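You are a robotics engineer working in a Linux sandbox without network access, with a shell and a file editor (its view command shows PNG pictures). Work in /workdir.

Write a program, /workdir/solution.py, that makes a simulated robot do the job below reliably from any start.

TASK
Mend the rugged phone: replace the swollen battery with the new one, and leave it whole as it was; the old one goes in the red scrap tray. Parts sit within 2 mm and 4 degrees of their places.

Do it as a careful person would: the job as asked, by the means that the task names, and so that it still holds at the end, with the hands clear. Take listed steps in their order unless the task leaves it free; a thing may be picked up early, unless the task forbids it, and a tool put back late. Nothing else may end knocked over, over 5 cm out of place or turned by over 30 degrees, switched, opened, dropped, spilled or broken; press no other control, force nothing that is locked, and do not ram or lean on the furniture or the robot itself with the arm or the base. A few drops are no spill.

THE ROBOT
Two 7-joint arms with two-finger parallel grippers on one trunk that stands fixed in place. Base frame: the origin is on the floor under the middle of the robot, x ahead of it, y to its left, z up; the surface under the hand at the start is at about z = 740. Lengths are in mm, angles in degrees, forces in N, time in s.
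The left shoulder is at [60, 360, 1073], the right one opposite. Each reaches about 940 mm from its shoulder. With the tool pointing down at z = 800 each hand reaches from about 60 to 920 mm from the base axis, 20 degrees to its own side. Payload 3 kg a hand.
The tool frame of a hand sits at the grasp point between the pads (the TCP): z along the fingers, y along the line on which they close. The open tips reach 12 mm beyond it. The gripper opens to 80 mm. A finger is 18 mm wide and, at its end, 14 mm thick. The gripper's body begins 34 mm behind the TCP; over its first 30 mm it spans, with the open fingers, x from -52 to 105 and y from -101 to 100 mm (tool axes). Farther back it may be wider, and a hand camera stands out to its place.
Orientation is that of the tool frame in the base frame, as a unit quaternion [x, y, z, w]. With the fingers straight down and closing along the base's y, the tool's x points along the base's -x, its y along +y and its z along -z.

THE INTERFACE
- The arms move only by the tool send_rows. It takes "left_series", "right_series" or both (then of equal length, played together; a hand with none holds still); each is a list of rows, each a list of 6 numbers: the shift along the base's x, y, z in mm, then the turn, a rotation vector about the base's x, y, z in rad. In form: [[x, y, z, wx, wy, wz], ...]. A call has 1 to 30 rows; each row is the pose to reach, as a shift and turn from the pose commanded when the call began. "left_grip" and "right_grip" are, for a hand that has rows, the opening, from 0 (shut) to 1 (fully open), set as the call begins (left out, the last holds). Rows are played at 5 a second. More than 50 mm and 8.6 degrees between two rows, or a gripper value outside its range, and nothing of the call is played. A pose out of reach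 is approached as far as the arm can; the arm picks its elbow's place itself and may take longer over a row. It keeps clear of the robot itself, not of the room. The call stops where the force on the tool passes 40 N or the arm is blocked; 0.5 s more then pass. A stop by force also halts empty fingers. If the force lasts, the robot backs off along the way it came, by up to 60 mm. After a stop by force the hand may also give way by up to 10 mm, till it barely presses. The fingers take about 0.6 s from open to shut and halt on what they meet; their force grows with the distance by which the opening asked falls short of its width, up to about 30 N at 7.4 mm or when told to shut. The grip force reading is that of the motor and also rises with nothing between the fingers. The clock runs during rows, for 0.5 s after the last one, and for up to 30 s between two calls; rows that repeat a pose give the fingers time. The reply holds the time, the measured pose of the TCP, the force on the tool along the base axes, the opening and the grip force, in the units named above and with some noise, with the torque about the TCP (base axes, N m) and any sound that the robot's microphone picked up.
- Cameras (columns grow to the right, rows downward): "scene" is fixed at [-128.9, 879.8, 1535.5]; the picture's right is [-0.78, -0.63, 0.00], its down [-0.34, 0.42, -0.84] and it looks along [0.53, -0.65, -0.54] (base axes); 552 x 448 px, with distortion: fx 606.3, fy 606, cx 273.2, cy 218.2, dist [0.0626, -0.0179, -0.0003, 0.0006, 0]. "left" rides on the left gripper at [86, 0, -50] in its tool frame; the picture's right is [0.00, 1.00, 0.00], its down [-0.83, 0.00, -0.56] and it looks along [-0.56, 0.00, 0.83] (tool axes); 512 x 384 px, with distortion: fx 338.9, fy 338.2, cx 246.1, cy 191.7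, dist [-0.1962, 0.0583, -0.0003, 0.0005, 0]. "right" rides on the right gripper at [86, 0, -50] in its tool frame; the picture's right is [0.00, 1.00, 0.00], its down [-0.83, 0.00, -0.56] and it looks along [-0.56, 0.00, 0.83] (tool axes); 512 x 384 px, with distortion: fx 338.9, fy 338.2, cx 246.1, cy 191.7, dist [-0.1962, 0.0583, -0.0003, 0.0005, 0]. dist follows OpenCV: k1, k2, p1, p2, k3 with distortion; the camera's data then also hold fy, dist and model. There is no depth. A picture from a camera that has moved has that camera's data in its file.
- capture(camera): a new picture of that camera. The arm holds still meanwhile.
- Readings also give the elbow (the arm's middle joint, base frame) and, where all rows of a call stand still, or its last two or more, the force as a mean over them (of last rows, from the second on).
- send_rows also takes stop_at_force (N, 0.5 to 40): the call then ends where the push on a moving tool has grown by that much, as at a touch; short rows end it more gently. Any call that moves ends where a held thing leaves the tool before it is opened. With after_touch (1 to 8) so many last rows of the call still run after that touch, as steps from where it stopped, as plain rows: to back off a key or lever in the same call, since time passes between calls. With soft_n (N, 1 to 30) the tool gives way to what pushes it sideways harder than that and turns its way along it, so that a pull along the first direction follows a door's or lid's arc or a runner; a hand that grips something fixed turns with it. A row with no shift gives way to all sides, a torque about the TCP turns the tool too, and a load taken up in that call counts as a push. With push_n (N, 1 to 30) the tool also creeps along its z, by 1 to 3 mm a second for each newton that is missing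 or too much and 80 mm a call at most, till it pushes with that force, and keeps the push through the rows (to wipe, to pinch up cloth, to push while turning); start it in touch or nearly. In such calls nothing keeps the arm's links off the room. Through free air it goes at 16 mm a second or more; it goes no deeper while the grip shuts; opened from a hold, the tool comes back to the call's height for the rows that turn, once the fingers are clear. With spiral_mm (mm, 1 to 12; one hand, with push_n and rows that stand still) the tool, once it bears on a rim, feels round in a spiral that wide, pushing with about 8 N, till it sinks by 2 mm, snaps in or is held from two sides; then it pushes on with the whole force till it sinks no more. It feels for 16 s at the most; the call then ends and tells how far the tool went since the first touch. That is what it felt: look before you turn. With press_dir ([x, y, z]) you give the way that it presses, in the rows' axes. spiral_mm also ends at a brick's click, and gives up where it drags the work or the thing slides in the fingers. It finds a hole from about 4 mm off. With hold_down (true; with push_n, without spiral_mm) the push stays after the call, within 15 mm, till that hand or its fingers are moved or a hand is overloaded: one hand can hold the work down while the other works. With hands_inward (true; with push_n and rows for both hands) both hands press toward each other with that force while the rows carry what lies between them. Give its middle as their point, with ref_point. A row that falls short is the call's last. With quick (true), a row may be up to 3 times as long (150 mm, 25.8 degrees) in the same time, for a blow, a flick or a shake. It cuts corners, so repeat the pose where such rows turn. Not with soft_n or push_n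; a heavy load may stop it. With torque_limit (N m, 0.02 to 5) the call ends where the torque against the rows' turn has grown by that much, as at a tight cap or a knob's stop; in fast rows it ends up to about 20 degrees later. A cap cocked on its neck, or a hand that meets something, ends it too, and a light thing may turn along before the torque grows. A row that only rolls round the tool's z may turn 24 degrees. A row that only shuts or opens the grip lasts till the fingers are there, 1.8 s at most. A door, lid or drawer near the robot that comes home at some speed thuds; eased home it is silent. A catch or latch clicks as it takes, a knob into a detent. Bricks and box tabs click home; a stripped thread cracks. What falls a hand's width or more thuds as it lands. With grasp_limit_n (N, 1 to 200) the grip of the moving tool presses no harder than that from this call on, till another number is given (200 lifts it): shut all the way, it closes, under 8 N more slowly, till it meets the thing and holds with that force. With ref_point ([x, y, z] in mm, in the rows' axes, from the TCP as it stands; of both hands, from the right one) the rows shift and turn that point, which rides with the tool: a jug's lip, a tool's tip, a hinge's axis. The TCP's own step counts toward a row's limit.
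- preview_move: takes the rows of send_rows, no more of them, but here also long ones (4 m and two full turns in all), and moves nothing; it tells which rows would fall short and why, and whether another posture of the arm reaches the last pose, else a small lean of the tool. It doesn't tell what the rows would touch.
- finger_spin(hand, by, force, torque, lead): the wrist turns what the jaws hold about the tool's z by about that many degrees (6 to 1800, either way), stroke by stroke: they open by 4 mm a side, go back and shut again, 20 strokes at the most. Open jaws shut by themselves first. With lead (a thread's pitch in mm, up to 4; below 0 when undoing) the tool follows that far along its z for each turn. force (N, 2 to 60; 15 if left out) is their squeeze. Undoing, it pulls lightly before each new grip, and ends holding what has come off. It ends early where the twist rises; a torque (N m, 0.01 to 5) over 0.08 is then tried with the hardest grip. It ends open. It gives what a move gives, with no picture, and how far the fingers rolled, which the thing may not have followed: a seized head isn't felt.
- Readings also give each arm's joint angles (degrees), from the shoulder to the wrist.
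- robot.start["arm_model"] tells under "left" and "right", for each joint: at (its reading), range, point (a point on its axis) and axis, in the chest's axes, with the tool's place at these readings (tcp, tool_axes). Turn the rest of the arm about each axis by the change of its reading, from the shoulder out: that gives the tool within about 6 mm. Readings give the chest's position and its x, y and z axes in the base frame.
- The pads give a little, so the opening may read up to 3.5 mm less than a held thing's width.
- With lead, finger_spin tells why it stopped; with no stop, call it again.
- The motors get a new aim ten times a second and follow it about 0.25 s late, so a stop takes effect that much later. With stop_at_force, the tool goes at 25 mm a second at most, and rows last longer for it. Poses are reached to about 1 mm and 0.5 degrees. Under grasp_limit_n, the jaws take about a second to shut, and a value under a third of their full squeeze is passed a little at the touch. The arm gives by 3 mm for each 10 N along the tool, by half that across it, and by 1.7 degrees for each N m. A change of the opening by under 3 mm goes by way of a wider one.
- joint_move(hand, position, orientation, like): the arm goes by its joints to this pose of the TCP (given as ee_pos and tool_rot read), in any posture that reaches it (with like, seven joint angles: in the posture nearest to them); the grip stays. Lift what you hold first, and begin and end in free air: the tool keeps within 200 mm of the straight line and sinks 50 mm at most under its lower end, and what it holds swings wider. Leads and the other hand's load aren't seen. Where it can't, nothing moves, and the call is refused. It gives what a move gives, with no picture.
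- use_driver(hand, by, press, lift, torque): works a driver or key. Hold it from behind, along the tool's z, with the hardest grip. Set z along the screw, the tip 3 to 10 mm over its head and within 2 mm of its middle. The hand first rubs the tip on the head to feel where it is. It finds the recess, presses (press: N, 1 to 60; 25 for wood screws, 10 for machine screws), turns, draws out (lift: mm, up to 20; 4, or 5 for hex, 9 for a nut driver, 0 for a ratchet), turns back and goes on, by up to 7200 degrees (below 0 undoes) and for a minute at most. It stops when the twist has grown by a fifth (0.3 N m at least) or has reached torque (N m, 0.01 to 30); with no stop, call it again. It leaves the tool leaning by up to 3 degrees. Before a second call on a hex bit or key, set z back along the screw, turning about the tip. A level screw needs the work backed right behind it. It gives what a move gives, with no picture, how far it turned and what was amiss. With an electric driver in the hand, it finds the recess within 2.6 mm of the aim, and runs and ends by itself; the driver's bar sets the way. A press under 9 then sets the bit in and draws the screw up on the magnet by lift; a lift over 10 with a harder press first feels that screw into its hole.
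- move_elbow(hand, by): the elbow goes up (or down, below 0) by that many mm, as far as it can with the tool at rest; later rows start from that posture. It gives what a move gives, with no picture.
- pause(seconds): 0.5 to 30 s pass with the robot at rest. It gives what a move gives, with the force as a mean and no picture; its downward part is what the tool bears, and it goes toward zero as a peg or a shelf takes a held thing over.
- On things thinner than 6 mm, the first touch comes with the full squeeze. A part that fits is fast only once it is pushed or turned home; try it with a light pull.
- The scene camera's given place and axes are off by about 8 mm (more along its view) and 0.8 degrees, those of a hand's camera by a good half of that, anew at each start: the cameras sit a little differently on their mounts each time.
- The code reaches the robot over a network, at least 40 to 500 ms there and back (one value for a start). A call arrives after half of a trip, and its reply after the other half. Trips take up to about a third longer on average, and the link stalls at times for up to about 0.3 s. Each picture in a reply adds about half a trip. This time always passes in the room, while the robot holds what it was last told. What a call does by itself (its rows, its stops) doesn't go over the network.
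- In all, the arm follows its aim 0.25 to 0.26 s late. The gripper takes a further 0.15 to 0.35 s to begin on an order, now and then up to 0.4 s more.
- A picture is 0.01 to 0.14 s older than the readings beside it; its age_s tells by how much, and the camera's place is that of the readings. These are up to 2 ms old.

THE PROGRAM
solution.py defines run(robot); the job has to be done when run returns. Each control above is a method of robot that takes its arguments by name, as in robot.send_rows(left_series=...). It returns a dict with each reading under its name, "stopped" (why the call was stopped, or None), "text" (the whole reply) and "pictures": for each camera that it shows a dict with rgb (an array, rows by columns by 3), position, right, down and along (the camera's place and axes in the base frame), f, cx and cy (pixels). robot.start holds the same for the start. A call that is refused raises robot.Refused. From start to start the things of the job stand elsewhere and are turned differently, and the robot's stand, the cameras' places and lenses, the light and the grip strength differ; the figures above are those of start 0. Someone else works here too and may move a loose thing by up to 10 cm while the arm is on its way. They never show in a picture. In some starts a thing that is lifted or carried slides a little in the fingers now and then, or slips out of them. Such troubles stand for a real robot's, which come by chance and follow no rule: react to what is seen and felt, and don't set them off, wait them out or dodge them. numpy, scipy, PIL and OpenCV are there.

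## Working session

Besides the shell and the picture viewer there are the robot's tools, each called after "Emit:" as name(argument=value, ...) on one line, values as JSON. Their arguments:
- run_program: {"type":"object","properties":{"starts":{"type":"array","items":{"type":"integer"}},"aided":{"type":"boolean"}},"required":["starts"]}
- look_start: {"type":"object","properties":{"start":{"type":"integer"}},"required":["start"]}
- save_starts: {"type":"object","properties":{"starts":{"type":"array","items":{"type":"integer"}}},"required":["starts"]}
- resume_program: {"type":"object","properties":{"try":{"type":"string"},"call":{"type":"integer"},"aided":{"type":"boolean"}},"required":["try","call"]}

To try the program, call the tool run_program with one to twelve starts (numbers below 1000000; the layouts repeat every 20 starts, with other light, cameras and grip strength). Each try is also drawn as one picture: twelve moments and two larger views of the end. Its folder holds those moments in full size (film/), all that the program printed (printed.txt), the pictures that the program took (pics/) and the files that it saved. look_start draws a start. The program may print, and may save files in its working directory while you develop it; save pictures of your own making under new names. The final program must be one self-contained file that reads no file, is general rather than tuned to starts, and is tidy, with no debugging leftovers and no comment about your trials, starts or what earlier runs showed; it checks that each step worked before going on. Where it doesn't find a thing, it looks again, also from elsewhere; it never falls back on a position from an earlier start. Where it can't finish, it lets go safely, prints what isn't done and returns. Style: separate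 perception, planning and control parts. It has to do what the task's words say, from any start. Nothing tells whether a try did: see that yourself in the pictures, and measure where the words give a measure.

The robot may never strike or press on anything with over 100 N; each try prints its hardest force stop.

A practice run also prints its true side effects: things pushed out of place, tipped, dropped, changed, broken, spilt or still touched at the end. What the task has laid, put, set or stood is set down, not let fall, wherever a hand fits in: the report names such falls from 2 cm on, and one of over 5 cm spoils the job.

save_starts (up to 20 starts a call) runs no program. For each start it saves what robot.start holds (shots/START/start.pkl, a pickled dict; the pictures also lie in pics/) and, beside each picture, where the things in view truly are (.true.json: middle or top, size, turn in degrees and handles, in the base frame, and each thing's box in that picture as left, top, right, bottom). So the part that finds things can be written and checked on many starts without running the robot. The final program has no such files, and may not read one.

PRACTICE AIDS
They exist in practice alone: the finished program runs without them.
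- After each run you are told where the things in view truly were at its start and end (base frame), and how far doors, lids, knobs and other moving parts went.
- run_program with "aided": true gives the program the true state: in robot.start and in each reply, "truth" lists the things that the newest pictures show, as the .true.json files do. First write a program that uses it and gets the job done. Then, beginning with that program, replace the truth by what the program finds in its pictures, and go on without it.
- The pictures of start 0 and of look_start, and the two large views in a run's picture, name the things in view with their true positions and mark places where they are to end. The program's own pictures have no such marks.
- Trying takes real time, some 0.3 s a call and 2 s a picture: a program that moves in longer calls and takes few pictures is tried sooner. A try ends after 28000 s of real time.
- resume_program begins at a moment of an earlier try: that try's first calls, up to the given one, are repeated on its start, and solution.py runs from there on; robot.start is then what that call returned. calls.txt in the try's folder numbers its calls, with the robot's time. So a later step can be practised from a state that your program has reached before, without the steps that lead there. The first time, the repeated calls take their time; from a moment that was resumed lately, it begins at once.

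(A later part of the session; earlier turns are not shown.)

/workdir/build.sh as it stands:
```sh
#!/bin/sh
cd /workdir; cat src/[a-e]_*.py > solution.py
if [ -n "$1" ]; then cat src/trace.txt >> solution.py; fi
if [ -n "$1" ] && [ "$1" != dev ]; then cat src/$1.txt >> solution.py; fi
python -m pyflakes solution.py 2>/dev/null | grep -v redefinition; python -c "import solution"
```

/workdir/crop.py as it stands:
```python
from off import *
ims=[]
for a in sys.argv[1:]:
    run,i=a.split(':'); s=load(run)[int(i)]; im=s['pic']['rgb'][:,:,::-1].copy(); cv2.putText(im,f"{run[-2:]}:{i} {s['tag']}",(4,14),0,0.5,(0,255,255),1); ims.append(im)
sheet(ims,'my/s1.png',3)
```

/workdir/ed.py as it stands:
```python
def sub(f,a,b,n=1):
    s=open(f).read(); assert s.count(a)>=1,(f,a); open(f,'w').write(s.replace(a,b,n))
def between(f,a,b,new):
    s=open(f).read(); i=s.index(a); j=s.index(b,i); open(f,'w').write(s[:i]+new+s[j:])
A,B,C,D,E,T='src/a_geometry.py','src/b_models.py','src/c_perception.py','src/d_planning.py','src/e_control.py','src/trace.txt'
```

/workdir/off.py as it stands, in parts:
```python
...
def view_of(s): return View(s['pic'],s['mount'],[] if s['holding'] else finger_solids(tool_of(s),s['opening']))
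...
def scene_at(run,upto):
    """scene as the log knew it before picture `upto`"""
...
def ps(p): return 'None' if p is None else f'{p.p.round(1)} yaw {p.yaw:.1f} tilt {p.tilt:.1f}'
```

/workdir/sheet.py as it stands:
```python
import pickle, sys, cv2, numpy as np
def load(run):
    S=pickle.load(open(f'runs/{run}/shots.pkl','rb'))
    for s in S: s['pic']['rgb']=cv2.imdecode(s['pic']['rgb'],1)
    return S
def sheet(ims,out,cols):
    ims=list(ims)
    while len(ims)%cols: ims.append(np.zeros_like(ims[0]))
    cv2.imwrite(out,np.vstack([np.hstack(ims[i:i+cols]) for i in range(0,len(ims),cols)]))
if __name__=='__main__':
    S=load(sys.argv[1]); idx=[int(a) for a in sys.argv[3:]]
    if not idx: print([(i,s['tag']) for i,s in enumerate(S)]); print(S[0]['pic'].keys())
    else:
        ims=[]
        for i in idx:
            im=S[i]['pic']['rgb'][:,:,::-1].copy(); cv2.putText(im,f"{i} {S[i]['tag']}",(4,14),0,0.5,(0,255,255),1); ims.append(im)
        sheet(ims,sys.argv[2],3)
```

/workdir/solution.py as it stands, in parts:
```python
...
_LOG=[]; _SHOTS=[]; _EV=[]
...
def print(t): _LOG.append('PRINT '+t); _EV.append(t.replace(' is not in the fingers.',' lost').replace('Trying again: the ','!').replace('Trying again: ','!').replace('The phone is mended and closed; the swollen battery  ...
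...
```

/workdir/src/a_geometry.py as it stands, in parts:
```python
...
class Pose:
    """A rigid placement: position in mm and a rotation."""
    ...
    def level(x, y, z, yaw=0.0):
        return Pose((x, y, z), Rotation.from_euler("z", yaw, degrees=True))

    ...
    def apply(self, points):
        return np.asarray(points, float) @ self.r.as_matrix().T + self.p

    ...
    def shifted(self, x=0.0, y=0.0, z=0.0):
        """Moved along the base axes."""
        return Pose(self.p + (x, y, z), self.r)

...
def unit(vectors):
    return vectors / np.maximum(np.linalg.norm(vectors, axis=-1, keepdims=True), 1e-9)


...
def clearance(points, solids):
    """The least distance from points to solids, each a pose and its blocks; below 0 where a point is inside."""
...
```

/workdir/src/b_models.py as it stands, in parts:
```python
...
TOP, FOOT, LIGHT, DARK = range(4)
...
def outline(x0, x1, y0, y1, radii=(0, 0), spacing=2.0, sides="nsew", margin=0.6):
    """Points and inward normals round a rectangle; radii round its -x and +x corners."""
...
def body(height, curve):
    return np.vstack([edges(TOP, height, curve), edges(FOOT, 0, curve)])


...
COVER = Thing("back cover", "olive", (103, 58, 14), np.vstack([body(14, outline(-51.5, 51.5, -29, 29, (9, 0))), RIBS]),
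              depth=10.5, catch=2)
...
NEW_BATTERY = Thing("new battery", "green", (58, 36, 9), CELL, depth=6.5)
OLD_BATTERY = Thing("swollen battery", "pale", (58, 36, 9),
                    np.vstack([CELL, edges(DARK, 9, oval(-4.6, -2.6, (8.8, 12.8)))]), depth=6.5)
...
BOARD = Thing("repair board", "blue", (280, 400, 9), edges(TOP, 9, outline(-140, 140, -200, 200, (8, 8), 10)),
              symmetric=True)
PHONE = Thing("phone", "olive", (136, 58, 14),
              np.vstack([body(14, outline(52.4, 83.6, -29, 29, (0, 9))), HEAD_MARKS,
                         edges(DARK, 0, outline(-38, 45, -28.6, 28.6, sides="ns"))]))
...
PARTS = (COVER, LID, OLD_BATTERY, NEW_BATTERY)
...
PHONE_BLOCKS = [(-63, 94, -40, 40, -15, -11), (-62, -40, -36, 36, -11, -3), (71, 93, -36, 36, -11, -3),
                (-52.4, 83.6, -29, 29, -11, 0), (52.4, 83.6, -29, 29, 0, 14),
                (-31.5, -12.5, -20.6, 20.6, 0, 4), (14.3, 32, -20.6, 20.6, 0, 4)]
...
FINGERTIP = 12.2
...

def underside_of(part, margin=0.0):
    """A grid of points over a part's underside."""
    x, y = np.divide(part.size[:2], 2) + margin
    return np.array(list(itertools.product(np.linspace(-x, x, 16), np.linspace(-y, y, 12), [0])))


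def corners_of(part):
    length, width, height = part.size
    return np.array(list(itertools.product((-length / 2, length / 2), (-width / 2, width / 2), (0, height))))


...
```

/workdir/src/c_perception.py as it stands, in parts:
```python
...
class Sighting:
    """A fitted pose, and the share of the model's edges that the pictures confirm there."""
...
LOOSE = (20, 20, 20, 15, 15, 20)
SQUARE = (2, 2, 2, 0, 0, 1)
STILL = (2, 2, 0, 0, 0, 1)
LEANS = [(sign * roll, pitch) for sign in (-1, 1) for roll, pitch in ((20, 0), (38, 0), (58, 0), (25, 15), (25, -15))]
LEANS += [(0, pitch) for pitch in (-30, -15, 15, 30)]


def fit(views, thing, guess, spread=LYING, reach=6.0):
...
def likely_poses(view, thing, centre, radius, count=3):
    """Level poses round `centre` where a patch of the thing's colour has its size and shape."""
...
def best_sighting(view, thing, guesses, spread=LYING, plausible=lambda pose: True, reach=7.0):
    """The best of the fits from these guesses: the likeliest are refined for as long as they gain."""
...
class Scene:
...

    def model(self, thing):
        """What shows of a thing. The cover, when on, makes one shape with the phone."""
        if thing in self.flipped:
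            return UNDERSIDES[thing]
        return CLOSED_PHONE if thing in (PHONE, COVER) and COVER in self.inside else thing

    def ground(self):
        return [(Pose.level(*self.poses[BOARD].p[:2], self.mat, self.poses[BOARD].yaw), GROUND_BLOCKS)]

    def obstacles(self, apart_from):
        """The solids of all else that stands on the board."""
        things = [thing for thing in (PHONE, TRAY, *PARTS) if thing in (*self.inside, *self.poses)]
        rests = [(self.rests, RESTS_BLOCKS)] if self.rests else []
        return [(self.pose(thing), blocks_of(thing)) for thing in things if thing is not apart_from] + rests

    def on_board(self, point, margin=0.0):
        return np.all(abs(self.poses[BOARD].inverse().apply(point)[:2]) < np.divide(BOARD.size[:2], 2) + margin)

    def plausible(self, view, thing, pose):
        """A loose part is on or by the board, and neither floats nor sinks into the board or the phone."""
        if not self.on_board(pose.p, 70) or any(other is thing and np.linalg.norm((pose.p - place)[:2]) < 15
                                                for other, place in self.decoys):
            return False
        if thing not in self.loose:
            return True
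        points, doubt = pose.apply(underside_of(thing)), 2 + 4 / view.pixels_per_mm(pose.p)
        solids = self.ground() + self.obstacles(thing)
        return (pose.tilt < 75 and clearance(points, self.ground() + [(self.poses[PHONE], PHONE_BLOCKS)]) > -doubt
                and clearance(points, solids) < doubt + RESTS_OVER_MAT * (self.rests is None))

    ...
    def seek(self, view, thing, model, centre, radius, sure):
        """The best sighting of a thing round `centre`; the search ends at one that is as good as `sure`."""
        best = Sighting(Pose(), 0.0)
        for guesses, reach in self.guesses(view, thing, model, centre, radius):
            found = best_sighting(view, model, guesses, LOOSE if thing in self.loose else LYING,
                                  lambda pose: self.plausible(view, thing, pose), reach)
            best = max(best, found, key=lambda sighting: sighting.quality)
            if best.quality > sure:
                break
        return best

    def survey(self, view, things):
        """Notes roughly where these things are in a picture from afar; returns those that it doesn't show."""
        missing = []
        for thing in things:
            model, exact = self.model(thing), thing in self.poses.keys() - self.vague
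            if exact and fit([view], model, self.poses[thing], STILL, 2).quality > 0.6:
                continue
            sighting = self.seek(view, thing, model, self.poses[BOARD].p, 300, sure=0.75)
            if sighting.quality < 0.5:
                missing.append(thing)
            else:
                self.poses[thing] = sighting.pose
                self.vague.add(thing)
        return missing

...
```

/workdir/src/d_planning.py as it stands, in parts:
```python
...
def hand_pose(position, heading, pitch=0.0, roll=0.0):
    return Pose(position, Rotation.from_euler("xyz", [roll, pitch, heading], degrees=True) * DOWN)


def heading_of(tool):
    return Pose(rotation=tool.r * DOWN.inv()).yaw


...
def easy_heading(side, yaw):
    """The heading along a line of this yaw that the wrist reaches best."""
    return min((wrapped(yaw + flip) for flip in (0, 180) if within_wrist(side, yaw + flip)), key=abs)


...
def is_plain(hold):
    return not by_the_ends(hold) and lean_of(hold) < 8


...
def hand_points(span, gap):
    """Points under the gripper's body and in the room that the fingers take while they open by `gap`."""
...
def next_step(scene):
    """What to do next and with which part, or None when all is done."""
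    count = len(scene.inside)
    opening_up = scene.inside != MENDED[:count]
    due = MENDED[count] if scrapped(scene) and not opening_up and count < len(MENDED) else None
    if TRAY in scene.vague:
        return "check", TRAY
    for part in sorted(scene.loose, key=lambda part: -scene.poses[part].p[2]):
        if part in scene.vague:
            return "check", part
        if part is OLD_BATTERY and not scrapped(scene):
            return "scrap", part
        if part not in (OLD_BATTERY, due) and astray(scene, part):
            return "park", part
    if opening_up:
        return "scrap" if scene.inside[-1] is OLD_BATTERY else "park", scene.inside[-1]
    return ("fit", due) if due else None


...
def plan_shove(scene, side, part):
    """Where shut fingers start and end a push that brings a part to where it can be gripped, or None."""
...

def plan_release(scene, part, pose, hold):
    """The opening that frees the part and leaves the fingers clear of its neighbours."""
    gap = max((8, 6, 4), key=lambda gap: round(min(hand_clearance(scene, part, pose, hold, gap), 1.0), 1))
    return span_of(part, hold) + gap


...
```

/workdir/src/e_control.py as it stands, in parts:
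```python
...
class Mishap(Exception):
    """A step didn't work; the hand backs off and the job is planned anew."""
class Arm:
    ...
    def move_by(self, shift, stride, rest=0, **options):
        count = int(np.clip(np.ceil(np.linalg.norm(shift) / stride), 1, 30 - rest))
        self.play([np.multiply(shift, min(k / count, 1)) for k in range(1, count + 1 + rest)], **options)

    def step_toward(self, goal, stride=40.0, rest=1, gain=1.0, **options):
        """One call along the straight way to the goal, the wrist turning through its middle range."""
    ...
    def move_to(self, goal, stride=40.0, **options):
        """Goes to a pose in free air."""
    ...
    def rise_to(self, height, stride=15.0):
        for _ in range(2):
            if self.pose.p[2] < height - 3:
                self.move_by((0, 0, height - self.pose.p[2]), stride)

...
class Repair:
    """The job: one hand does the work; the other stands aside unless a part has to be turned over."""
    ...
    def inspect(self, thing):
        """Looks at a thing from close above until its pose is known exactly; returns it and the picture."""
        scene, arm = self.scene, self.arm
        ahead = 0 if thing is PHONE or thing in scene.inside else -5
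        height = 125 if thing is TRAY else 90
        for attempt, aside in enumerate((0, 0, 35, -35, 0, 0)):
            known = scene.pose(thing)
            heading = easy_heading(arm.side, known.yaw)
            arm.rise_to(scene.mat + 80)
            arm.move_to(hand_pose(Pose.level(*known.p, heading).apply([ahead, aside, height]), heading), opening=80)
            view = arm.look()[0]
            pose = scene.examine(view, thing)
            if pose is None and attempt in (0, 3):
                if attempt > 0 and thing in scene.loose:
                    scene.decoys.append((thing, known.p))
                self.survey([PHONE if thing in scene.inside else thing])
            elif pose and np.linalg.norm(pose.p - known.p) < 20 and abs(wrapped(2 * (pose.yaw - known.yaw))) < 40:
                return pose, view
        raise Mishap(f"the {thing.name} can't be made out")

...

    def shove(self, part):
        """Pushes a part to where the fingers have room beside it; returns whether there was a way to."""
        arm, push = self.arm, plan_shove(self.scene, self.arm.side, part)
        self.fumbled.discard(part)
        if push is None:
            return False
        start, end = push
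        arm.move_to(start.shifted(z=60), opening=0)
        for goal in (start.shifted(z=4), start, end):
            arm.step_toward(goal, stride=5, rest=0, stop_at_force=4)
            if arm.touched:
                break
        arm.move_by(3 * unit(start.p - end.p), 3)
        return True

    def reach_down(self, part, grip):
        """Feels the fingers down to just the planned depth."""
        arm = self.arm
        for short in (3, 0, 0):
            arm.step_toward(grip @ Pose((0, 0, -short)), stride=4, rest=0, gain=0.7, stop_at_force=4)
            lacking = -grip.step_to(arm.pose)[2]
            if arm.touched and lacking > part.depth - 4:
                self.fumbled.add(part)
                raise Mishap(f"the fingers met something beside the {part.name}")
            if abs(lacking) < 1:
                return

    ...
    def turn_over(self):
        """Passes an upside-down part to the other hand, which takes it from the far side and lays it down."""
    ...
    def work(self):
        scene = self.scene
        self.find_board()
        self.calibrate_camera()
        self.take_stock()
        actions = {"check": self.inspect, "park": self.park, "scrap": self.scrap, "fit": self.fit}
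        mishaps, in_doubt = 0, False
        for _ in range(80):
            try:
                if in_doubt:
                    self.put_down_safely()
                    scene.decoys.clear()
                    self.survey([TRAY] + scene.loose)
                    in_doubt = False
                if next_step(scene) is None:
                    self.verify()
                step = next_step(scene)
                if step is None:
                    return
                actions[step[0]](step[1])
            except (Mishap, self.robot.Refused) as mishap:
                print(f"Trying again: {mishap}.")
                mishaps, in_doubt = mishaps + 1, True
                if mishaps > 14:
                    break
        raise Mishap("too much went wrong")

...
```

View /workdir/my/s1.png

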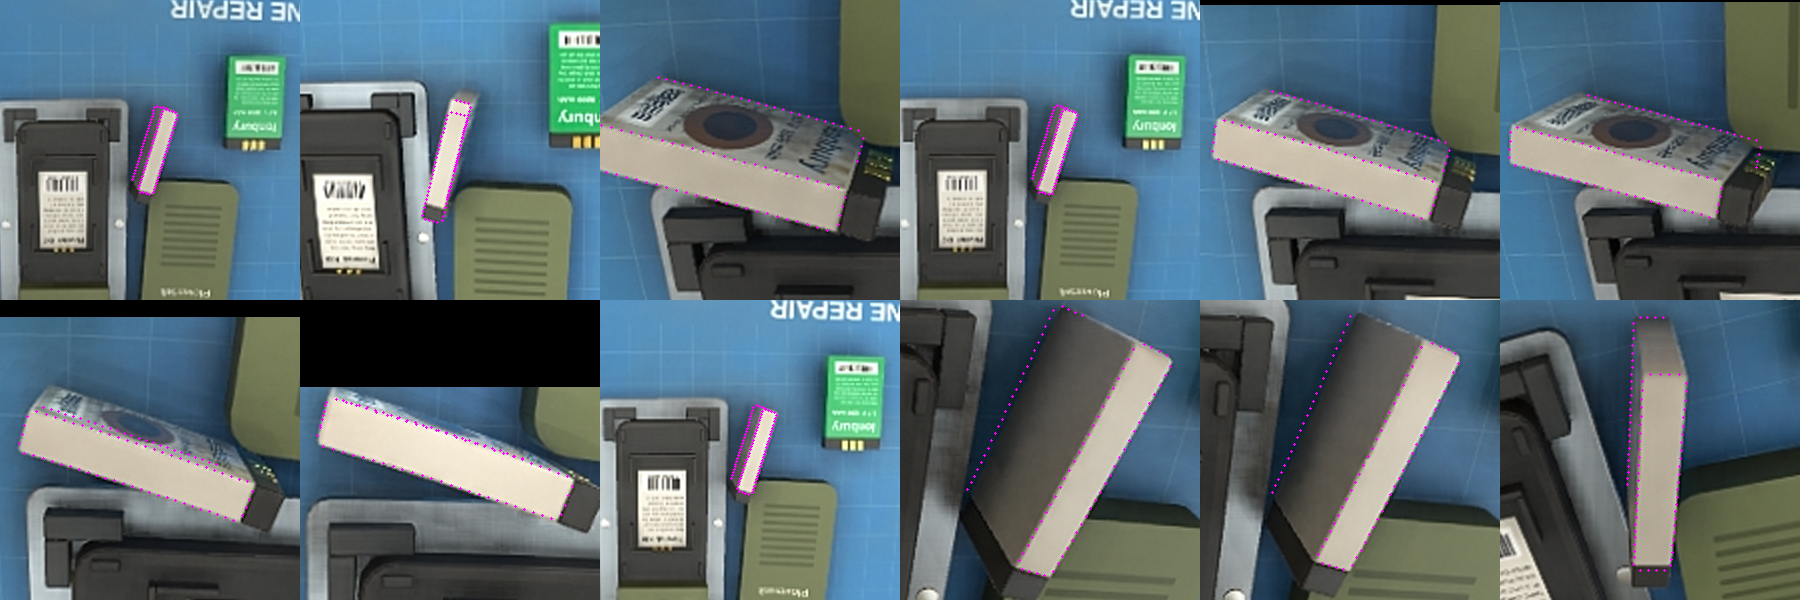

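```bash
cd /workdir && python - <<'EOF'
from ed import *
sub(B,'''def underside_of(part, margin=0.0):''','''def set_on_edge(part):
    """The model of a part that stands on a long side."""
    length, width, height = part.size
    rim = part.edges[part.edges[:, 5] == TOP, 0]
    return replace(part, size=(length, height, width), symmetric=True,
                   edges=body(width, outline(-np.ptp(rim) / 2, np.ptp(rim) / 2, -height / 2, height / 2)))


def underside_of(part, margin=0.0):''')
sub(C,'''            sighting = self.seek(view, thing, model, self.poses[BOARD].p, 300, sure=0.75)
            if sighting.quality < 0.5:
''','''            sighting = self.seek(view, thing, model, self.poses[BOARD].p, 300, sure=0.75)
            if sighting.quality < 0.75 and thing in self.loose:
                sighting = self.seek_on_edge(view, thing) or sighting
            if sighting.quality < 0.5:
''')
sub(C,'''    def survey(self, view, things):''','''    def seek_on_edge(self, view, part):
        """A sure sighting of a part that stands on a long side, or None."""
        model, others = set_on_edge(part), self.obstacles(part)
        spots = likely_poses(view, model, np.r_[self.poses[BOARD].p[:2], self.mat], 300, 4)
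        found = best_sighting(view, model, spots, (20, 20, 4, 8, 4, 20), lambda pose: self.on_board(pose.p, 70)
                              and clearance(pose.apply(underside_of(model) + (0, 0, 5)), others) > 0)
        rolled = Pose((0, part.size[2] / 2, part.size[1] / 2), Rotation.from_euler("x", 90, degrees=True))
        return Sighting(found.pose @ rolled, found.quality) if found.quality > 0.85 else None

    def survey(self, view, things):''')
sub(C,'''    def model(self, thing):''','''    def on_edge(self, thing):
        return self.pose(thing).tilt > STEEPEST_LEAN

    def model(self, thing):''')
sub(C,'''        return (pose.tilt < 75 and clearance(points, self.ground() + [(self.poses[PHONE], PHONE_BLOCKS)]) > -doubt
''','''        return (pose.tilt < STEEPEST_LEAN
                and clearance(points, self.ground() + [(self.poses[PHONE], PHONE_BLOCKS)]) > -doubt
''')
sub(C,'''LEANS += [(0, pitch) for pitch in (-30, -15, 15, 30)]
''','''LEANS += [(0, pitch) for pitch in (-30, -15, 15, 30)]
STEEPEST_LEAN = 75
''')
sub(D,'''        if part in scene.vague:
            return "check", part
''','''        if part in scene.vague:
            return "topple" if scene.on_edge(part) else "check", part
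''')
sub(D,'''def plan_release(scene, part, pose, hold):''','''def plan_toppling(scene, side, part):
    """Where shut fingers start and end a push that tips a standing part over toward its freer side."""
    pose, others = scene.poses[part], scene.obstacles(part)
    _, width, height = part.size
    corners, pushes = pose.apply(corners_of(part)), []
    for turn in (90, -90):
        way = Pose.level(*corners.mean(0)[:2], corners[:, 2].min(), pose.yaw + turn)
        start, end = (hand_pose(way.apply([run - 9 - height / 2, 0, width - 9 + FINGERTIP]), easy_heading(side, way.yaw))
                      for run in (-9, width / 2))
        fallen = (way @ Pose.level((width + height) / 2, 0, height, 90)).apply(underside_of(part))
        room = min(clearance(start.apply(hand_points(0, 0)), others), 2) + 0.1 * clearance(fallen, others)
        pushes.append((room, start, end))
    return max(pushes, key=lambda push: push[0])[1:]


def plan_release(scene, part, pose, hold):''')
between(E,'''    def shove(self, part):''','''    def reach_down(self, part, grip):''','''    def push(self, start, end):
        arm = self.arm
        arm.rise_to(start.p[2] + 60)
        arm.move_to(start.shifted(z=60), opening=0)
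        for goal in (start.shifted(z=4), start, end):
            arm.step_toward(goal, stride=5, rest=0, stop_at_force=4)
            if arm.touched:
                break
        arm.move_by(3 * unit(start.p - end.p), 3)

    def shove(self, part):
        """Pushes a part to where the fingers have room beside it; returns whether there was a way to."""
        way = plan_shove(self.scene, self.arm.side, part)
        self.fumbled.discard(part)
        if way:
            self.push(*way)
        return bool(way)

    def topple(self, part):
        self.push(*plan_toppling(self.scene, self.arm.side, part))
        standing = self.scene.poses[part]
        self.scene.poses[part] = Pose.level(*standing.p[:2], self.scene.mat, standing.yaw)
        self.survey([part])

''')
sub(E,'''            known = scene.pose(thing)
            heading''','''            if scene.on_edge(thing):
                raise Mishap(f"the {thing.name} stands on its edge")
            known = scene.pose(thing)
            heading''')
sub(E,'''        actions = {"check": self.inspect, "park": self.park, "scrap": self.scrap, "fit": self.fit}
''','''        actions = {"check": self.inspect, "topple": self.topple, "park": self.park, "scrap": self.scrap,
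                   "fit": self.fit}
''')
EOF
cat > f16.py <<'EOF'
from off import *
run='029_start111'; S=load(run)
for i in (36,37,39,43,46,48,52):
    sc=scene_at(run,36); sc.vague.add(OLD_BATTERY); v=view_of(S[i]); t=time.time()
    m=sc.survey(v,[OLD_BATTERY]); print(i,m and 'missing',ps(sc.poses[OLD_BATTERY]),round(time.time()-t,1), next_step(sc)[0])
    if sc.on_edge(OLD_BATTERY): print('   ',[(p.p.round(0),round(heading_of(p))) for p in plan_toppling(sc,'left',OLD_BATTERY)])
EOF
python f16.py; awk 'length>120{print FILENAME": "FNR}' src/*.py
```

```text
36 missing [489.2 -36.  748.4] yaw 0.8 tilt 0.0 16.8 check
37 [] [535.1  33.3 757.1] yaw -101.8 tilt 26.1 16.5 check
39 [] [525.2  22.8 775. ] yaw -0.7 tilt 54.3 15.0 check
43 [] [465.2  14.8 774.5] yaw 90.7 tilt 56.7 15.7 check
46 [] [521.6  21.3 755.5] yaw -179.7 tilt 33.0 21.1 check
48 [] [521.2  30.7 756.2] yaw 179.9 tilt 36.8 16.6 check
52 [] [521.3  21.3 757.3] yaw 179.9 tilt 34.4 17.7 check
src/d_planning.py: 192
```

```bash
cd /workdir && cat > f16.py <<'EOF'
from off import *
run='029_start111'; S=load(run)
for i in (36,37,39,43,46,48,52):
    sc=scene_at(run,36); sc.vague.add(OLD_BATTERY); v=view_of(S[i]); t=time.time()
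    part=OLD_BATTERY
    s=sc.seek(v,part,part,sc.poses[BOARD].p,300,.75)
    model, others = set_on_edge(part), sc.obstacles(part)
    spots = likely_poses(v, model, np.r_[sc.poses[BOARD].p[:2], sc.mat], 300, 4)
    f=best_sighting(v, model, spots, (20, 20, 4, 8, 4, 20))
    print(i,ps(s.pose),round(s.quality,2),'|',ps(f.pose),round(f.quality,2),[round(clearance(f.pose.apply(underside_of(model) + (0, 0, 5)), [o]),1) for o in others])
EOF
python f16.py
```

```text
36 [675.3 167.4 763.6] yaw -88.4 tilt 28.4 0.43 | [484.   82.7 747.7] yaw -16.2 tilt 1.8 1.0 [np.float64(5.2), np.float64(131.0), np.float64(-4.9), np.float64(114.6), np.float64(32.3), np.float64(34.0)]
37 [535.1  33.3 757.1] yaw -101.8 tilt 26.1 0.54 | [489.   77.5 748.7] yaw -15.5 tilt 4.5 0.95 [np.float64(2.6), np.float64(127.3), np.float64(-2.4), np.float64(109.2), np.float64(37.4), np.float64(39.2)]
39 [525.2  22.8 775. ] yaw -0.7 tilt 54.3 0.58 | [484.2  82.6 747.8] yaw -16.3 tilt 2.0 0.99 [np.float64(5.0), np.float64(130.8), np.float64(-4.6), np.float64(114.3), np.float64(32.4), np.float64(34.2)]
43 [465.2  14.8 774.5] yaw 90.7 tilt 56.7 0.51 | [483.7  82.2 747.8] yaw -16.1 tilt 1.4 0.98 [np.float64(4.8), np.float64(130.5), np.float64(-4.4), np.float64(114.2), np.float64(32.9), np.float64(34.6)]
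46 [521.6  21.3 755.5] yaw -179.7 tilt 33.0 0.58 | [484.   81.9 748. ] yaw -16.2 tilt 1.8 1.0 [np.float64(4.6), np.float64(130.3), np.float64(-4.1), np.float64(113.8), np.float64(33.1), np.float64(34.8)]
48 [521.2  30.7 756.2] yaw 179.9 tilt 36.8 0.59 | [484.   82.4 748. ] yaw -16.2 tilt 1.9 0.98 [np.float64(5.1), np.float64(130.7), np.float64(-4.6), np.float64(114.3), np.float64(32.6), np.float64(34.3)]
52 [521.3  21.3 757.3] yaw 179.9 tilt 34.4 0.62 | [483.8  82.3 747.6] yaw -16.3 tilt 2.2 0.99 [np.float64(4.9), np.float64(130.6), np.float64(-4.5), np.float64(114.2), np.float64(32.7), np.float64(34.4)]
```

```bash
cd /workdir && python - <<'EOF'
from ed import *
between(C,'''    def seek_on_edge(self, view, part):''','''    def survey(self, view, things):''','''    def seek_on_edge(self, view, part):
        """A sure sighting of a part that stands on a long side, or None."""
        model = set_on_edge(part)
        rolled = Pose((0, part.size[2] / 2, part.size[1] / 2), Rotation.from_euler("x", 90, degrees=True))
        spots = likely_poses(view, model, np.r_[self.poses[BOARD].p[:2], self.mat], 300, 4)
        found = best_sighting(view, model, spots, STANDING, lambda pose: self.plausible(view, part, pose @ rolled))
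        return Sighting(found.pose @ rolled, found.quality) if found.quality > 0.85 else None

''')
sub(C,'''        return (pose.tilt < STEEPEST_LEAN
                and clearance(points, self.ground() + [(self.poses[PHONE], PHONE_BLOCKS)]) > -doubt
''','''        return (clearance(points, self.ground() + [(self.poses[PHONE], PHONE_BLOCKS)]) > -doubt
''')
sub(C,'''                                  lambda pose: self.plausible(view, thing, pose), reach)''','''                                  lambda pose: pose.tilt < STEEPEST_LEAN and self.plausible(view, thing, pose), reach)''')
sub(C,'''SQUARE = (2, 2, 2, 0, 0, 1)
''','''STANDING = (20, 20, 4, 8, 4, 20)
SQUARE = (2, 2, 2, 0, 0, 1)
''')
sub(D,'''        start, end = (hand_pose(way.apply([run - 9 - height / 2, 0, width - 9 + FINGERTIP]), easy_heading(side, way.yaw))
                      for run in (-9, width / 2))
''','''        start, end = (hand_pose(way.apply([run - 9, 0, width - 9 + FINGERTIP]), easy_heading(side, way.yaw))
                      for run in (-height / 2 - 9, width / 2 - height / 2))
''')
EOF
cat > f16.py <<'EOF'
from off import *
run='029_start111'; S=load(run)
for i in (36,37,46,52):
    sc=scene_at(run,36); sc.vague.add(OLD_BATTERY); v=view_of(S[i]); t=time.time()
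    m=sc.survey(v,[OLD_BATTERY]); print(i,m and 'missing',ps(sc.poses[OLD_BATTERY]),round(time.time()-t,1), next_step(sc)[0])
    if sc.on_edge(OLD_BATTERY): print('   ',[(p.p.round(0),round(heading_of(p))) for p in plan_toppling(sc,'left',OLD_BATTERY)])
# false alarms: on-edge search in all survey pictures of the injected runs
import os
n=0
for run in sorted(os.listdir('runs')):
    if not '026'<=run<'030' or run=='029_start111': continue
    S=load(run)
    for i,s in enumerate(S):
        if s['tag'].endswith('survey'):
            sc=scene_at(run,i); v=view_of(s); n+=1
            for part in PARTS:
                f=sc.seek_on_edge(v,part)
                if f: print(run,i,part.name,ps(f.pose),round(f.quality,2))
print(n)
EOF
time python f16.py; awk 'length>120{print FILENAME": "FNR}' src/*.py
```

```text
Still running in the background as job /tmp/bash_jobs.1000/56fadcd32665 (pid 8325).
```

```bash
cat /tmp/bash_jobs.1000/56fadcd32665/stdout /tmp/bash_jobs.1000/56fadcd32665/stderr | cut -c1-150 | head -60
```

```text
36 [] [484.8  86.8 765.8] yaw -16.2 tilt 91.2 16.8 topple
    [(array([490., 104., 786.]), -106), (array([482.,  78., 786.]), -106)]
37 [] [490.   83.2 766.3] yaw -15.5 tilt 86.0 17.8 topple
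    [(array([495., 101., 787.]), -106), (array([488.,  75., 787.]), -106)]
46 [] [484.8  86.2 766.1] yaw -16.2 tilt 90.7 19.2 topple
    [(array([490., 103., 786.]), -106), (array([482.,  78., 786.]), -106)]
52 [] [484.4  86.5 765.7] yaw -16.3 tilt 90.9 17.4 topple
    [(array([489., 104., 786.]), -106), (array([482.,  78., 786.]), -106)]
026_start101 128 swollen battery [ 511.5 -105.4  767.3] yaw -0.5 tilt 87.5 0.89
026_start101 143 swollen battery [ 521.1 -105.7  766.6] yaw -1.2 tilt 87.2 0.87
026_start51 7 swollen battery [550.   -2.8 767.9] yaw 0.6 tilt 86.0 0.94
026_start54 64 swollen battery [551.6   9.3 766.3] yaw 0.8 tilt 94.1 0.85
026_start55 17 swollen battery [489.3  58.5 765.8] yaw 1.3 tilt 86.8 0.87
028_start111 20 swollen battery [547.3 -10.9 767.6] yaw -0.1 tilt 103.3 0.87
028_start111 21 swollen battery [507.6  63.2 768.2] yaw -0.4 tilt 96.3 0.98
028_start111 23 swollen battery [498.9  63.6 768.8] yaw -1.0 tilt 93.2 0.89
028_start111 25 swollen battery [547.1 -10.8 766.9] yaw -0.4 tilt 102.8 0.94
028_start111 26 swollen battery [507.6  61.2 767.6] yaw -0.4 tilt 88.7 0.88
028_start111 30 swollen battery [489.7  63.4 768.2] yaw -1.6 tilt 93.5 0.86
028_start111 32 swollen battery [504.2 -11.1 768.5] yaw 0.2 tilt 102.4 0.89
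028_start111 33 swollen battery [507.6  63.  768.1] yaw -0.4 tilt 96.1 0.98
028_start111 36 swollen battery [503.2  63.2 767.8] yaw -0.4 tilt 93.2 0.98
028_start111 38 swollen battery [546.6 -11.  767.6] yaw -0.2 tilt 102.7 0.9
028_start111 39 swollen battery [507.2  61.1 767.9] yaw -0.9 tilt 89.4 0.88
028_start111 41 swollen battery [518.5  62.7 768.4] yaw -0.1 tilt 93.8 0.86
028_start111 43 swollen battery [546.4  -9.7 768.2] yaw -0.0 tilt 98.5 0.89
028_start111 44 swollen battery [507.5  63.5 768.3] yaw -0.2 tilt 96.1 0.98
028_start111 48 swollen battery [506.2  63.3 768.3] yaw -1.0 tilt 94.1 0.94
028_start111 50 swollen battery [547.  -10.8 767.3] yaw -0.3 tilt 103.0 0.94
028_start111 51 swollen battery [504.1  63.2 768.9] yaw -0.7 tilt 96.0 0.94
028_start111 54 swollen battery [529.   63.  768.5] yaw -0.7 tilt 93.7 0.86
028_start111 56 swollen battery [503.4 -11.4 768.4] yaw -0.5 tilt 103.0 0.89
028_start111 59 swollen battery [498.9  63.3 767.9] yaw -1.2 tilt 93.8 0.91
028_start111 61 swollen battery [498.8 -11.2 768. ] yaw 0.3 tilt 102.3 0.92
028_start111 62 swollen battery [542.7  61.4 768.1] yaw 0.2 tilt 89.4 0.87
028_start111 67 swollen battery [461.6  23.9 767.8] yaw -90.1 tilt 93.8 0.86
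028_start111 68 swollen battery [547.2 -11.1 767.7] yaw -0.2 tilt 103.7 0.9
028_start111 69 swollen battery [507.4  63.3 768.7] yaw -0.3 tilt 95.2 0.98
028_start111 74 swollen battery [543.4  -9.7 767.8] yaw 0.1 tilt 98.6 0.9
028_start111 75 swollen battery [507.4  63.4 768.2] yaw -0.1 tilt 95.4 0.98
028_start111 77 swollen battery [502.2  63.3 768. ] yaw -0.4 tilt 93.7 0.94
028_start111 79 swollen battery [547.  -11.2 767.2] yaw -0.4 tilt 102.7 0.94
028_start114 40 swollen battery [480.4  10.8 765.7] yaw 1.4 tilt 94.7 0.9
028_start115 11 swollen battery [500.4  64.6 768.4] yaw -0.0 tilt 93.3 0.94
028_start115 13 swollen battery [500.   64.5 768.5] yaw 0.8 tilt 93.5 0.94
028_start115 59 swollen battery [500.7  64.5 766.6] yaw -0.1 tilt 88.2 0.85
029_start51 30 swollen battery [463.3  13.2 767.6] yaw -88.8 tilt 89.6 0.87
171

real	17m19.274s
user	17m10.385s
sys	0m2.227s
```

```bash
cd /workdir && python - <<'EOF'
from ed import *
between(C,'''    def seek_on_edge(self, view, part):''','''    def survey(self, view, things):''','''    def seek_on_edge(self, view, part):
        """A sure sighting of a part that stands on a long side, or None. The holder's bright rim looks alike."""
        model, holder = set_on_edge(part), [(self.poses[PHONE], PHONE_BLOCKS)]
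        rolled = Pose((0, part.size[2] / 2, part.size[1] / 2), Rotation.from_euler("x", 90, degrees=True))
        spots = likely_poses(view, model, np.r_[self.poses[BOARD].p[:2], self.mat], 300, 4)
        found = best_sighting(view, model, spots, STANDING,
                              lambda pose: self.plausible(view, part, pose @ rolled) and clearance([pose.p], holder) > 4)
        return Sighting(found.pose @ rolled, found.quality) if found.quality > 0.85 else None

''')
sub(C,'''        found = best_sighting(view, model, spots, STANDING,
                              lambda pose: self.plausible(view, part, pose @ rolled) and clearance([pose.p], holder) > 4)
''','''        found = best_sighting(view, model, spots, STANDING, lambda pose: clearance([pose.p], holder) > 4
                              and self.plausible(view, part, pose @ rolled))
''')
EOF
cat > src/edge.txt <<'EOF'

# ---- development: stand a part on its edge by dropping it half over the phone's rim, or turn parts upside down
_R=[]; _init=Repair.__init__; _DONE=set()
def _i(self,robot): _init(self,robot); _R.append(self)
Repair.__init__=_i
_lay=Repair.lay_aside; _pick=Repair.pick
def _pk(self,part,to_seat=False):
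    _pick(self,part,to_seat)
    mode=int(self.robot.start['left_ee_pos'][0]*10)%MODES
    if part in _DONE or not is_plain(self.hold): return
    if part is FLIP[int(round(self.scene.poses[PHONE].p[1]+75)/50+.5)%len(FLIP)]:
        _DONE.add(part); _EV.append(f'FLIP {part.name} #{len(_SHOTS)}'); _LOG.append('   '+_EV[-1])
        e=self.inspect; self.inspect=lambda t:None
        try: self.turn_over()
        finally: del self.inspect
        self.scene.vague.add(part)
        raise Mishap('flipped on purpose')
Repair.pick=_pk
MODES=3; FLIP=[COVER,NEW_BATTERY,OLD_BATTERY,NEW_BATTERY,COVER]
EOF
./build.sh inject; awk 'length>120{print FILENAME": "FNR}' src/*.py
```

```text
(no output)
```

Emit:
run_program(starts=[111], aided=true)

```text
start 111: the program ran to its end; ended at 684 s after 295 calls; force stops 0; side effects: none; picture: runs/035_start111/film.png
truly, at the start (base frame, mm): new battery middle [453.0, 145.0, 762.0], turned -90.0 degrees; phone back cover middle [517.0, 25.0, 771.0], turned -90.0 degrees; scrap red top [451.0, -110.0, 753.0], turned -90.0 degrees; rugged phone middle [533.0, 25.0, 766.0], turned -90.0 degrees; phone repair board middle [523.0, 25.0, 750.0], turned -90.0 degrees; red scrap tray middle [451.0, -110.0, 760.0], turned -90.0 degrees; rugged phone leaflet middle [819.0, 108.0, 873.0], turned -86.0 degrees; red staff t-shirt middle [452.0, 531.0, 782.0]
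truly, at the end (base frame, mm): phone back cover middle [517.0, 25.0, 771.0], turned -90.0 degrees; swollen battery middle [455.0, -114.0, 758.0], turned -91.0 degrees; scrap red top [451.0, -112.0, 753.0], turned -91.0 degrees
DROP back #12 | !back cover lost | DROP seal #18 | !seal lid lost | !seal lid lost | DROP swol #31 | !swollen battery lost | slid swol [6.6 -2.8 0.0] | DROP swol #38 | !swollen battery lost | DROP new  #52 | !new battery lost | slid seal [-0.3 -2.4 -0.0] | spiral | OK cpu 279
```

```bash
cd /workdir && ./build.sh edge
```

```text
(no output)
```

Emit:
run_program(starts=[101,103,105,110,116], aided=true)

```text
start 101: the program ran to its end; ended at 568 s after 105 calls; force stops 0; side effects: none; picture: runs/036_start101/film.png
truly, at the start (base frame, mm): new battery middle [403.0, 45.0, 762.0], turned -90.0 degrees; phone back cover middle [467.0, -75.0, 771.0], turned -90.0 degrees; scrap red top [401.0, -210.0, 753.0], turned -90.0 degrees; red scrap tray middle [401.0, -210.0, 760.0], turned -90.0 degrees; rugged phone middle [483.0, -75.0, 766.0], turned -90.0 degrees; phone repair board middle [473.0, -75.0, 750.0], turned -90.0 degrees; red staff t-shirt middle [402.0, 431.0, 782.0]; rugged phone leaflet middle [773.0, -88.0, 873.0], turned -97.0 degrees
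truly, at the end (base frame, mm): new battery middle [403.0, 45.0, 762.0], turned -90.0 degrees; inner seal lid middle [467.0, -75.0, 770.0], turned -90.0 degrees; phone back cover middle [517.0, 35.0, 756.0], turned 91.0 degrees; scrap red top [401.0, -210.0, 753.0], turned -90.0 degrees
Traceback (most recent call last):
  File "solution.py", line 1710, in run
    try: _run(robot)
         ~~~~^^^^^^^
  File "solution.py", line 1645, in run
    repair.work()
    ~~~~~~~~~~~^^
  File "solution.py", line 1621, in work
    self.survey([TRAY] + scene.loose)
    ~~~~~~~~~~~^^^^^^^^^^^^^^^^^^^^^^
  File "solution.py", line 1228, in survey
    for view in self.overviews():
                ~~~~~~~~~~~~~~^^
  File "solution.py", line 1224, in overviews
    yield self.arm.look()[0]
          ~~~~~~~~~~~~~^^
  File "solution.py", line 1671, in _l
    if (400<_time.process_time() or len(_SHOTS)>130) and 'CPU CAP' not in _EV: _EV.append('CPU CAP'); raise KeyError('cap')
                                                                                                      ^^^^^^^^^^^^^^^^^^^^^
KeyError: 'cap'

FLIP back cover #12 | slid back [2.7 -8.4 -0.0] | !flipped on purpose. | !back cover can't be made out. | CPU CAP cpu 418

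start 103: the program ran to its end; ended at 314 s after 199 calls; force stops 0; side effects: none; picture: runs/036_start103/film.png
truly, at the start (base frame, mm): new battery middle [453.0, 95.0, 762.0], turned -90.0 degrees; phone back cover middle [517.0, -25.0, 771.0], turned -90.0 degrees; scrap red top [451.0, -160.0, 753.0], turned -90.0 degrees; red scrap tray middle [451.0, -160.0, 760.0], turned -90.0 degrees; rugged phone leaflet middle [796.0, 75.0, 873.0], turned -87.0 degrees; rugged phone middle [533.0, -25.0, 766.0], turned -90.0 degrees; red staff t-shirt middle [452.0, 481.0, 782.0]; phone repair board middle [523.0, -25.0, 750.0], turned -90.0 degrees
truly, at the end (base frame, mm): phone back cover middle [517.0, -25.0, 771.0], turned -90.0 degrees; swollen battery middle [452.0, -159.0, 758.0], turned -90.0 degrees; scrap red top [451.0, -160.0, 753.0], turned -90.0 degrees; red staff t-shirt middle [452.0, 481.0, 782.0]
FLIP new battery #29 | !arm doesn't reach the place. | OK cpu 29

start 105: the program ran to its end; ended at 541 s after 217 calls; force stops 0; side effects: none; picture: runs/036_start105/film.png
truly, at the start (base frame, mm): new battery middle [403.0, 145.0, 762.0], turned -90.0 degrees; phone back cover middle [467.0, 25.0, 771.0], turned -90.0 degrees; scrap red top [401.0, -110.0, 753.0], turned -90.0 degrees; rugged phone leaflet middle [781.0, 138.0, 873.0], turned -97.0 degrees; rugged phone middle [483.0, 25.0, 766.0], turned -90.0 degrees; phone repair board middle [473.0, 25.0, 750.0], turned -90.0 degrees; red scrap tray middle [401.0, -110.0, 760.0], turned -90.0 degrees; red staff t-shirt middle [402.0, 531.0, 782.0]
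truly, at the end (base frame, mm): phone back cover middle [467.0, 26.0, 771.0], turned -90.0 degrees; swollen battery middle [400.0, -109.0, 758.0], turned 90.0 degrees; scrap red top [401.0, -109.0, 753.0], turned -90.0 degrees
FLIP swollen battery #23 | slid swol ? | !flipped on purpose. | unconfirmed swol #33 | slid new  [-0.4 -2.6 0.0] | OK cpu 209

start 110: the program ran to its end; ended at 575 s after 274 calls; force stops 0; side effects: none; picture: runs/036_start110/film.png
truly, at the start (base frame, mm): new battery middle [453.0, 195.0, 762.0], turned -90.0 degrees; phone back cover middle [517.0, 75.0, 771.0], turned -90.0 degrees; scrap red top [451.0, -60.0, 753.0], turned -90.0 degrees; red scrap tray middle [451.0, -60.0, 760.0], turned -90.0 degrees; rugged phone middle [533.0, 75.0, 766.0], turned -90.0 degrees; phone repair board middle [523.0, 75.0, 750.0], turned -90.0 degrees; rugged phone leaflet middle [875.0, 112.0, 873.0], turned -89.0 degrees; red staff t-shirt middle [452.0, 581.0, 782.0]
truly, at the end (base frame, mm): phone back cover middle [517.0, 76.0, 771.0], turned -90.0 degrees; swollen battery middle [452.0, -59.0, 758.0], turned -90.0 degrees; scrap red top [451.0, -60.0, 753.0], turned -90.0 degrees; red staff t-shirt middle [452.0, 581.0, 782.0]
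FLIP new battery #29 | !flipped on purpose. | slid new  [0.6 -5.4 -1.7] | !arm doesn't reach the place. | slid new  [-0.1 -4.3 0.0] | slid new  [-2.7 0.2 0.0] | spiral | slid seal [0.3 -2.0 0.0] | OK cpu 133

start 116: the program ran to its end; ended at 543 s after 96 calls; force stops 0; side effects: none; picture: runs/036_start116/film.png
truly, at the start (base frame, mm): new battery middle [453.0, 245.0, 762.0], turned -90.0 degrees; phone back cover middle [517.0, 125.0, 771.0], turned -90.0 degrees; scrap red top [451.0, -10.0, 753.0], turned -90.0 degrees; red staff t-shirt middle [452.0, 631.0, 782.0]; red scrap tray middle [451.0, -10.0, 760.0], turned -90.0 degrees; rugged phone middle [533.0, 125.0, 766.0], turned -90.0 degrees; phone repair board middle [523.0, 125.0, 750.0], turned -90.0 degrees; rugged phone leaflet middle [825.0, 89.0, 873.0], turned -88.0 degrees
truly, at the end (base frame, mm): new battery middle [453.0, 245.0, 762.0], turned -90.0 degrees; inner seal lid middle [517.0, 125.0, 770.0], turned -90.0 degrees; phone back cover middle [587.0, 25.0, 756.0], turned 90.0 degrees; scrap red top [451.0, -10.0, 753.0], turned -90.0 degrees; red staff t-shirt middle [452.0, 631.0, 782.0]

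    try: _run(robot)
         ~~~~^^^^^^^
  File "solution.py", line 1645, in run
    repair.work()
    ~~~~~~~~~~~^^
  File "solution.py", line 1628, in work
    actions[step[0]](step[1])
    ~~~~~~~~~~~~~~~~^^^^^^^^^
  File "solution.py", line 1288, in inspect
    self.survey([PHONE if thing in scene.inside else thing])
    ~~~~~~~~~~~^^^^^^^^^^^^^^^^^^^^^^^^^^^^^^^^^^^^^^^^^^^^^
  File "solution.py", line 1228, in survey
    for view in self.overviews():
                ~~~~~~~~~~~~~~^^
  File "solution.py", line 1224, in overviews
    yield self.arm.look()[0]
          ~~~~~~~~~~~~~^^
  File "solution.py", line 1671, in _l
    if (400<_time.process_time() or len(_SHOTS)>130) and 'CPU CAP' not in _EV: _EV.append('CPU CAP'); raise KeyError('cap')
                                                                                                      ^^^^^^^^^^^^^^^^^^^^^
KeyError: 'cap'

FLIP back cover #12 | slid back [-0.1 -3.8 -0.0] | slid back ? | !flipped on purpose. | !back cover can't be made out. | CPU CAP cpu 407
```

```bash
cd /workdir && grep -v "^[0-9]" runs/036_start116/log.txt | sed -n '/FLIP/,$p' | cut -c1-170 | head -30; grep -B7 -A2 "doesn't reach" runs/036_start103/log.txt runs/036_start110/log.txt | cut -c22-230; grep -n "FLIPPED" runs/036_start110/log.txt runs/036_start105/log.txt | head -4; python crop.py 036_start116:14 036_start116:15 036_start116:16 036_start101:16 036_start110:33 036_start105:27
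```

```text
   FLIP back cover #12
   PIC 12 park/turn_over c=1
   hold back cover change [-0.1 0.1 -3.8 0.0 -0.0 -0.0] part [497.0 104.2 933.0] yaw 0.5 tilt 90.1 q=0.93
   PIC 13 park/turn_over/carry c=2
   hold back cover None
PRINT Trying again: flipped on purpose.
   PIC 14 survey c=1
   survey scrap tray [452.1 -9.6 748.6] yaw -0.5 tilt 0.0; back cover MISSING; new battery [454.0 245.7 756.6] yaw -0.4 tilt 0.0
   PIC 15 survey c=1
   survey back cover [589.5 32.6 758.6] yaw 179.9 tilt 5.1
STEP ('check', 'back cover')
   PIC 16 inspect c=1
   examine back cover None q=0.00
   PIC 17 inspect/survey c=1
   survey back cover [586.1 33.0 774.8] yaw -177.6 tilt 29.8
   PIC 18 inspect c=1
   examine back cover None q=0.00
   PIC 19 inspect c=1
   examine back cover None q=0.00
   PIC 20 inspect c=1
   examine back cover None q=0.00
   PIC 21 inspect/survey c=1
   survey back cover MISSING
   PIC 22 inspect/survey c=1
   survey back cover [604.9 95.1 753.5] yaw 86.8 tilt 7.8
   PIC 23 inspect c=1
   examine back cover None q=0.00
   PIC 24 inspect c=1
   examine back cover None q=0.00
PRINT Trying again: the back cover can't be made out.
.txt-   FLIP new battery #29
.txt-157.2 fit/turn_over  d=[-77.4 -278.1 -196.6] -> [482.8 160.7 960.3] [-77.7 0.0 -0.3] F[0.6 -1.1 -0.3] w=54.2 c=2 
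.txt-158.1 fit/turn_over  d=[-10.3 -38.3 -26.6] -> [482.3 157.6 959.0] [-78.6 -0.1 -0.2] F[-0.5 -0.3 0.8] w=54.2 c=2 
.txt-159.0 fit/turn_over  d=[-9.8 -35.2 -25.3] -> [482.4 157.7 959.0] [-78.6 -0.1 -0.2] F[0.4 0.7 0.4] w=54.2 c=2 
.txt-159.9 fit/turn_over  d=[-9.9 -35.3 -25.3] -> [482.4 157.7 959.0] [-78.6 -0.1 -0.2] F[0.2 -0.4 0.1] w=54.2 c=2 
.txt-160.9 fit/turn_over  d=[-9.9 -35.3 -25.3] -> [482.4 157.7 959.0] [-78.6 -0.1 -0.2] F[-0.1 0.8 0.0] w=54.2 c=2 
.txt-161.8 fit/turn_over  d=[-9.9 -35.3 -25.3] -> [482.4 157.7 959.0] [-78.6 -0.1 -0.2] F[0.4 0.8 0.0] w=54.2 c=2 
.txt:PRINT Trying again: the arm doesn't reach the place.
.txt-163.1 put_down_safely/back_to_work/stand_aside  d=[0.2 58.8 11.9] -> [481.5 216.4 971.0] [-78.6 0.0 -0.2] F[-0.2 0.1 0.3] w=54.2 c=2 
.txt-167.0 put_down_safely/lift  d=[0.0 0.0 3.0] -> [453.5 95.6 804.8] [-0.2 -0.5 -0.1] F[-0.1 -0.7 -1.0] w=35.2 c=0 

.txt-   hold new battery change [-0.1 0.1 0.1 0.0 0.0 0.0] part [536.3 -81.1 787.8] yaw 2.0 tilt 1.7 q=0.91
.txt-289.5 fit/turn_over  d=[-31.4 284.1 -196.5] -> [528.9 -155.8 986.6] [65.8 0.0 0.2] F[-0.7 1.0 -0.3] w=54.1 c=2 
.txt-290.5 fit/turn_over  d=[-10.5 80.1 -52.9] -> [528.7 -155.7 986.6] [65.7 0.1 0.2] F[-0.5 -0.2 -0.2] w=54.1 c=2 
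.txt-291.4 fit/turn_over  d=[-10.3 80.0 -52.9] -> [528.7 -155.7 986.5] [65.7 0.1 0.2] F[-0.6 0.4 0.0] w=54.1 c=2 
.txt-292.3 fit/turn_over  d=[-10.3 80.0 -52.8] -> [528.7 -155.7 986.6] [65.7 0.1 0.2] F[-1.0 -0.6 -0.7] w=54.1 c=2 
.txt-293.3 fit/turn_over  d=[-10.3 80.0 -52.9] -> [528.7 -155.7 986.5] [65.7 0.1 0.2] F[0.0 0.5 0.9] w=54.1 c=2 
.txt-294.2 fit/turn_over  d=[-10.3 80.0 -52.8] -> [528.7 -155.7 986.6] [65.7 0.1 0.2] F[-0.6 0.4 0.9] w=54.1 c=2 
.txt:PRINT Trying again: the arm doesn't reach the place.
.txt-295.8 put_down_safely/back_to_work/stand_aside  d=[0.3 -54.7 24.7] -> [529.6 -208.8 1011.5] [65.7 0.1 0.1] F[0.1 0.1 -0.6] w=54.1 c=2 
.txt-299.5 put_down_safely/lift  d=[0.0 0.0 3.0] -> [536.0 -82.1 810.8] [0.1 0.5 1.3] F[0.1 0.0 -0.9] w=34.9 c=0 
runs/036_start110/log.txt:154:   examine new battery [535.6 -82.0 748.7] yaw 1.1 tilt 0.0 FLIPPED q=0.98
runs/036_start110/log.txt:161:   examine new battery [535.5 -81.8 748.7] yaw 1.2 tilt 0.0 FLIPPED q=0.98
runs/036_start110/log.txt:196:   examine new battery [495.9 247.7 748.7] yaw 0.4 tilt 0.0 FLIPPED q=1.00
runs/036_start110/log.txt:208:   examine new battery [495.7 247.4 748.7] yaw 0.5 tilt 0.0 FLIPPED q=1.00
```

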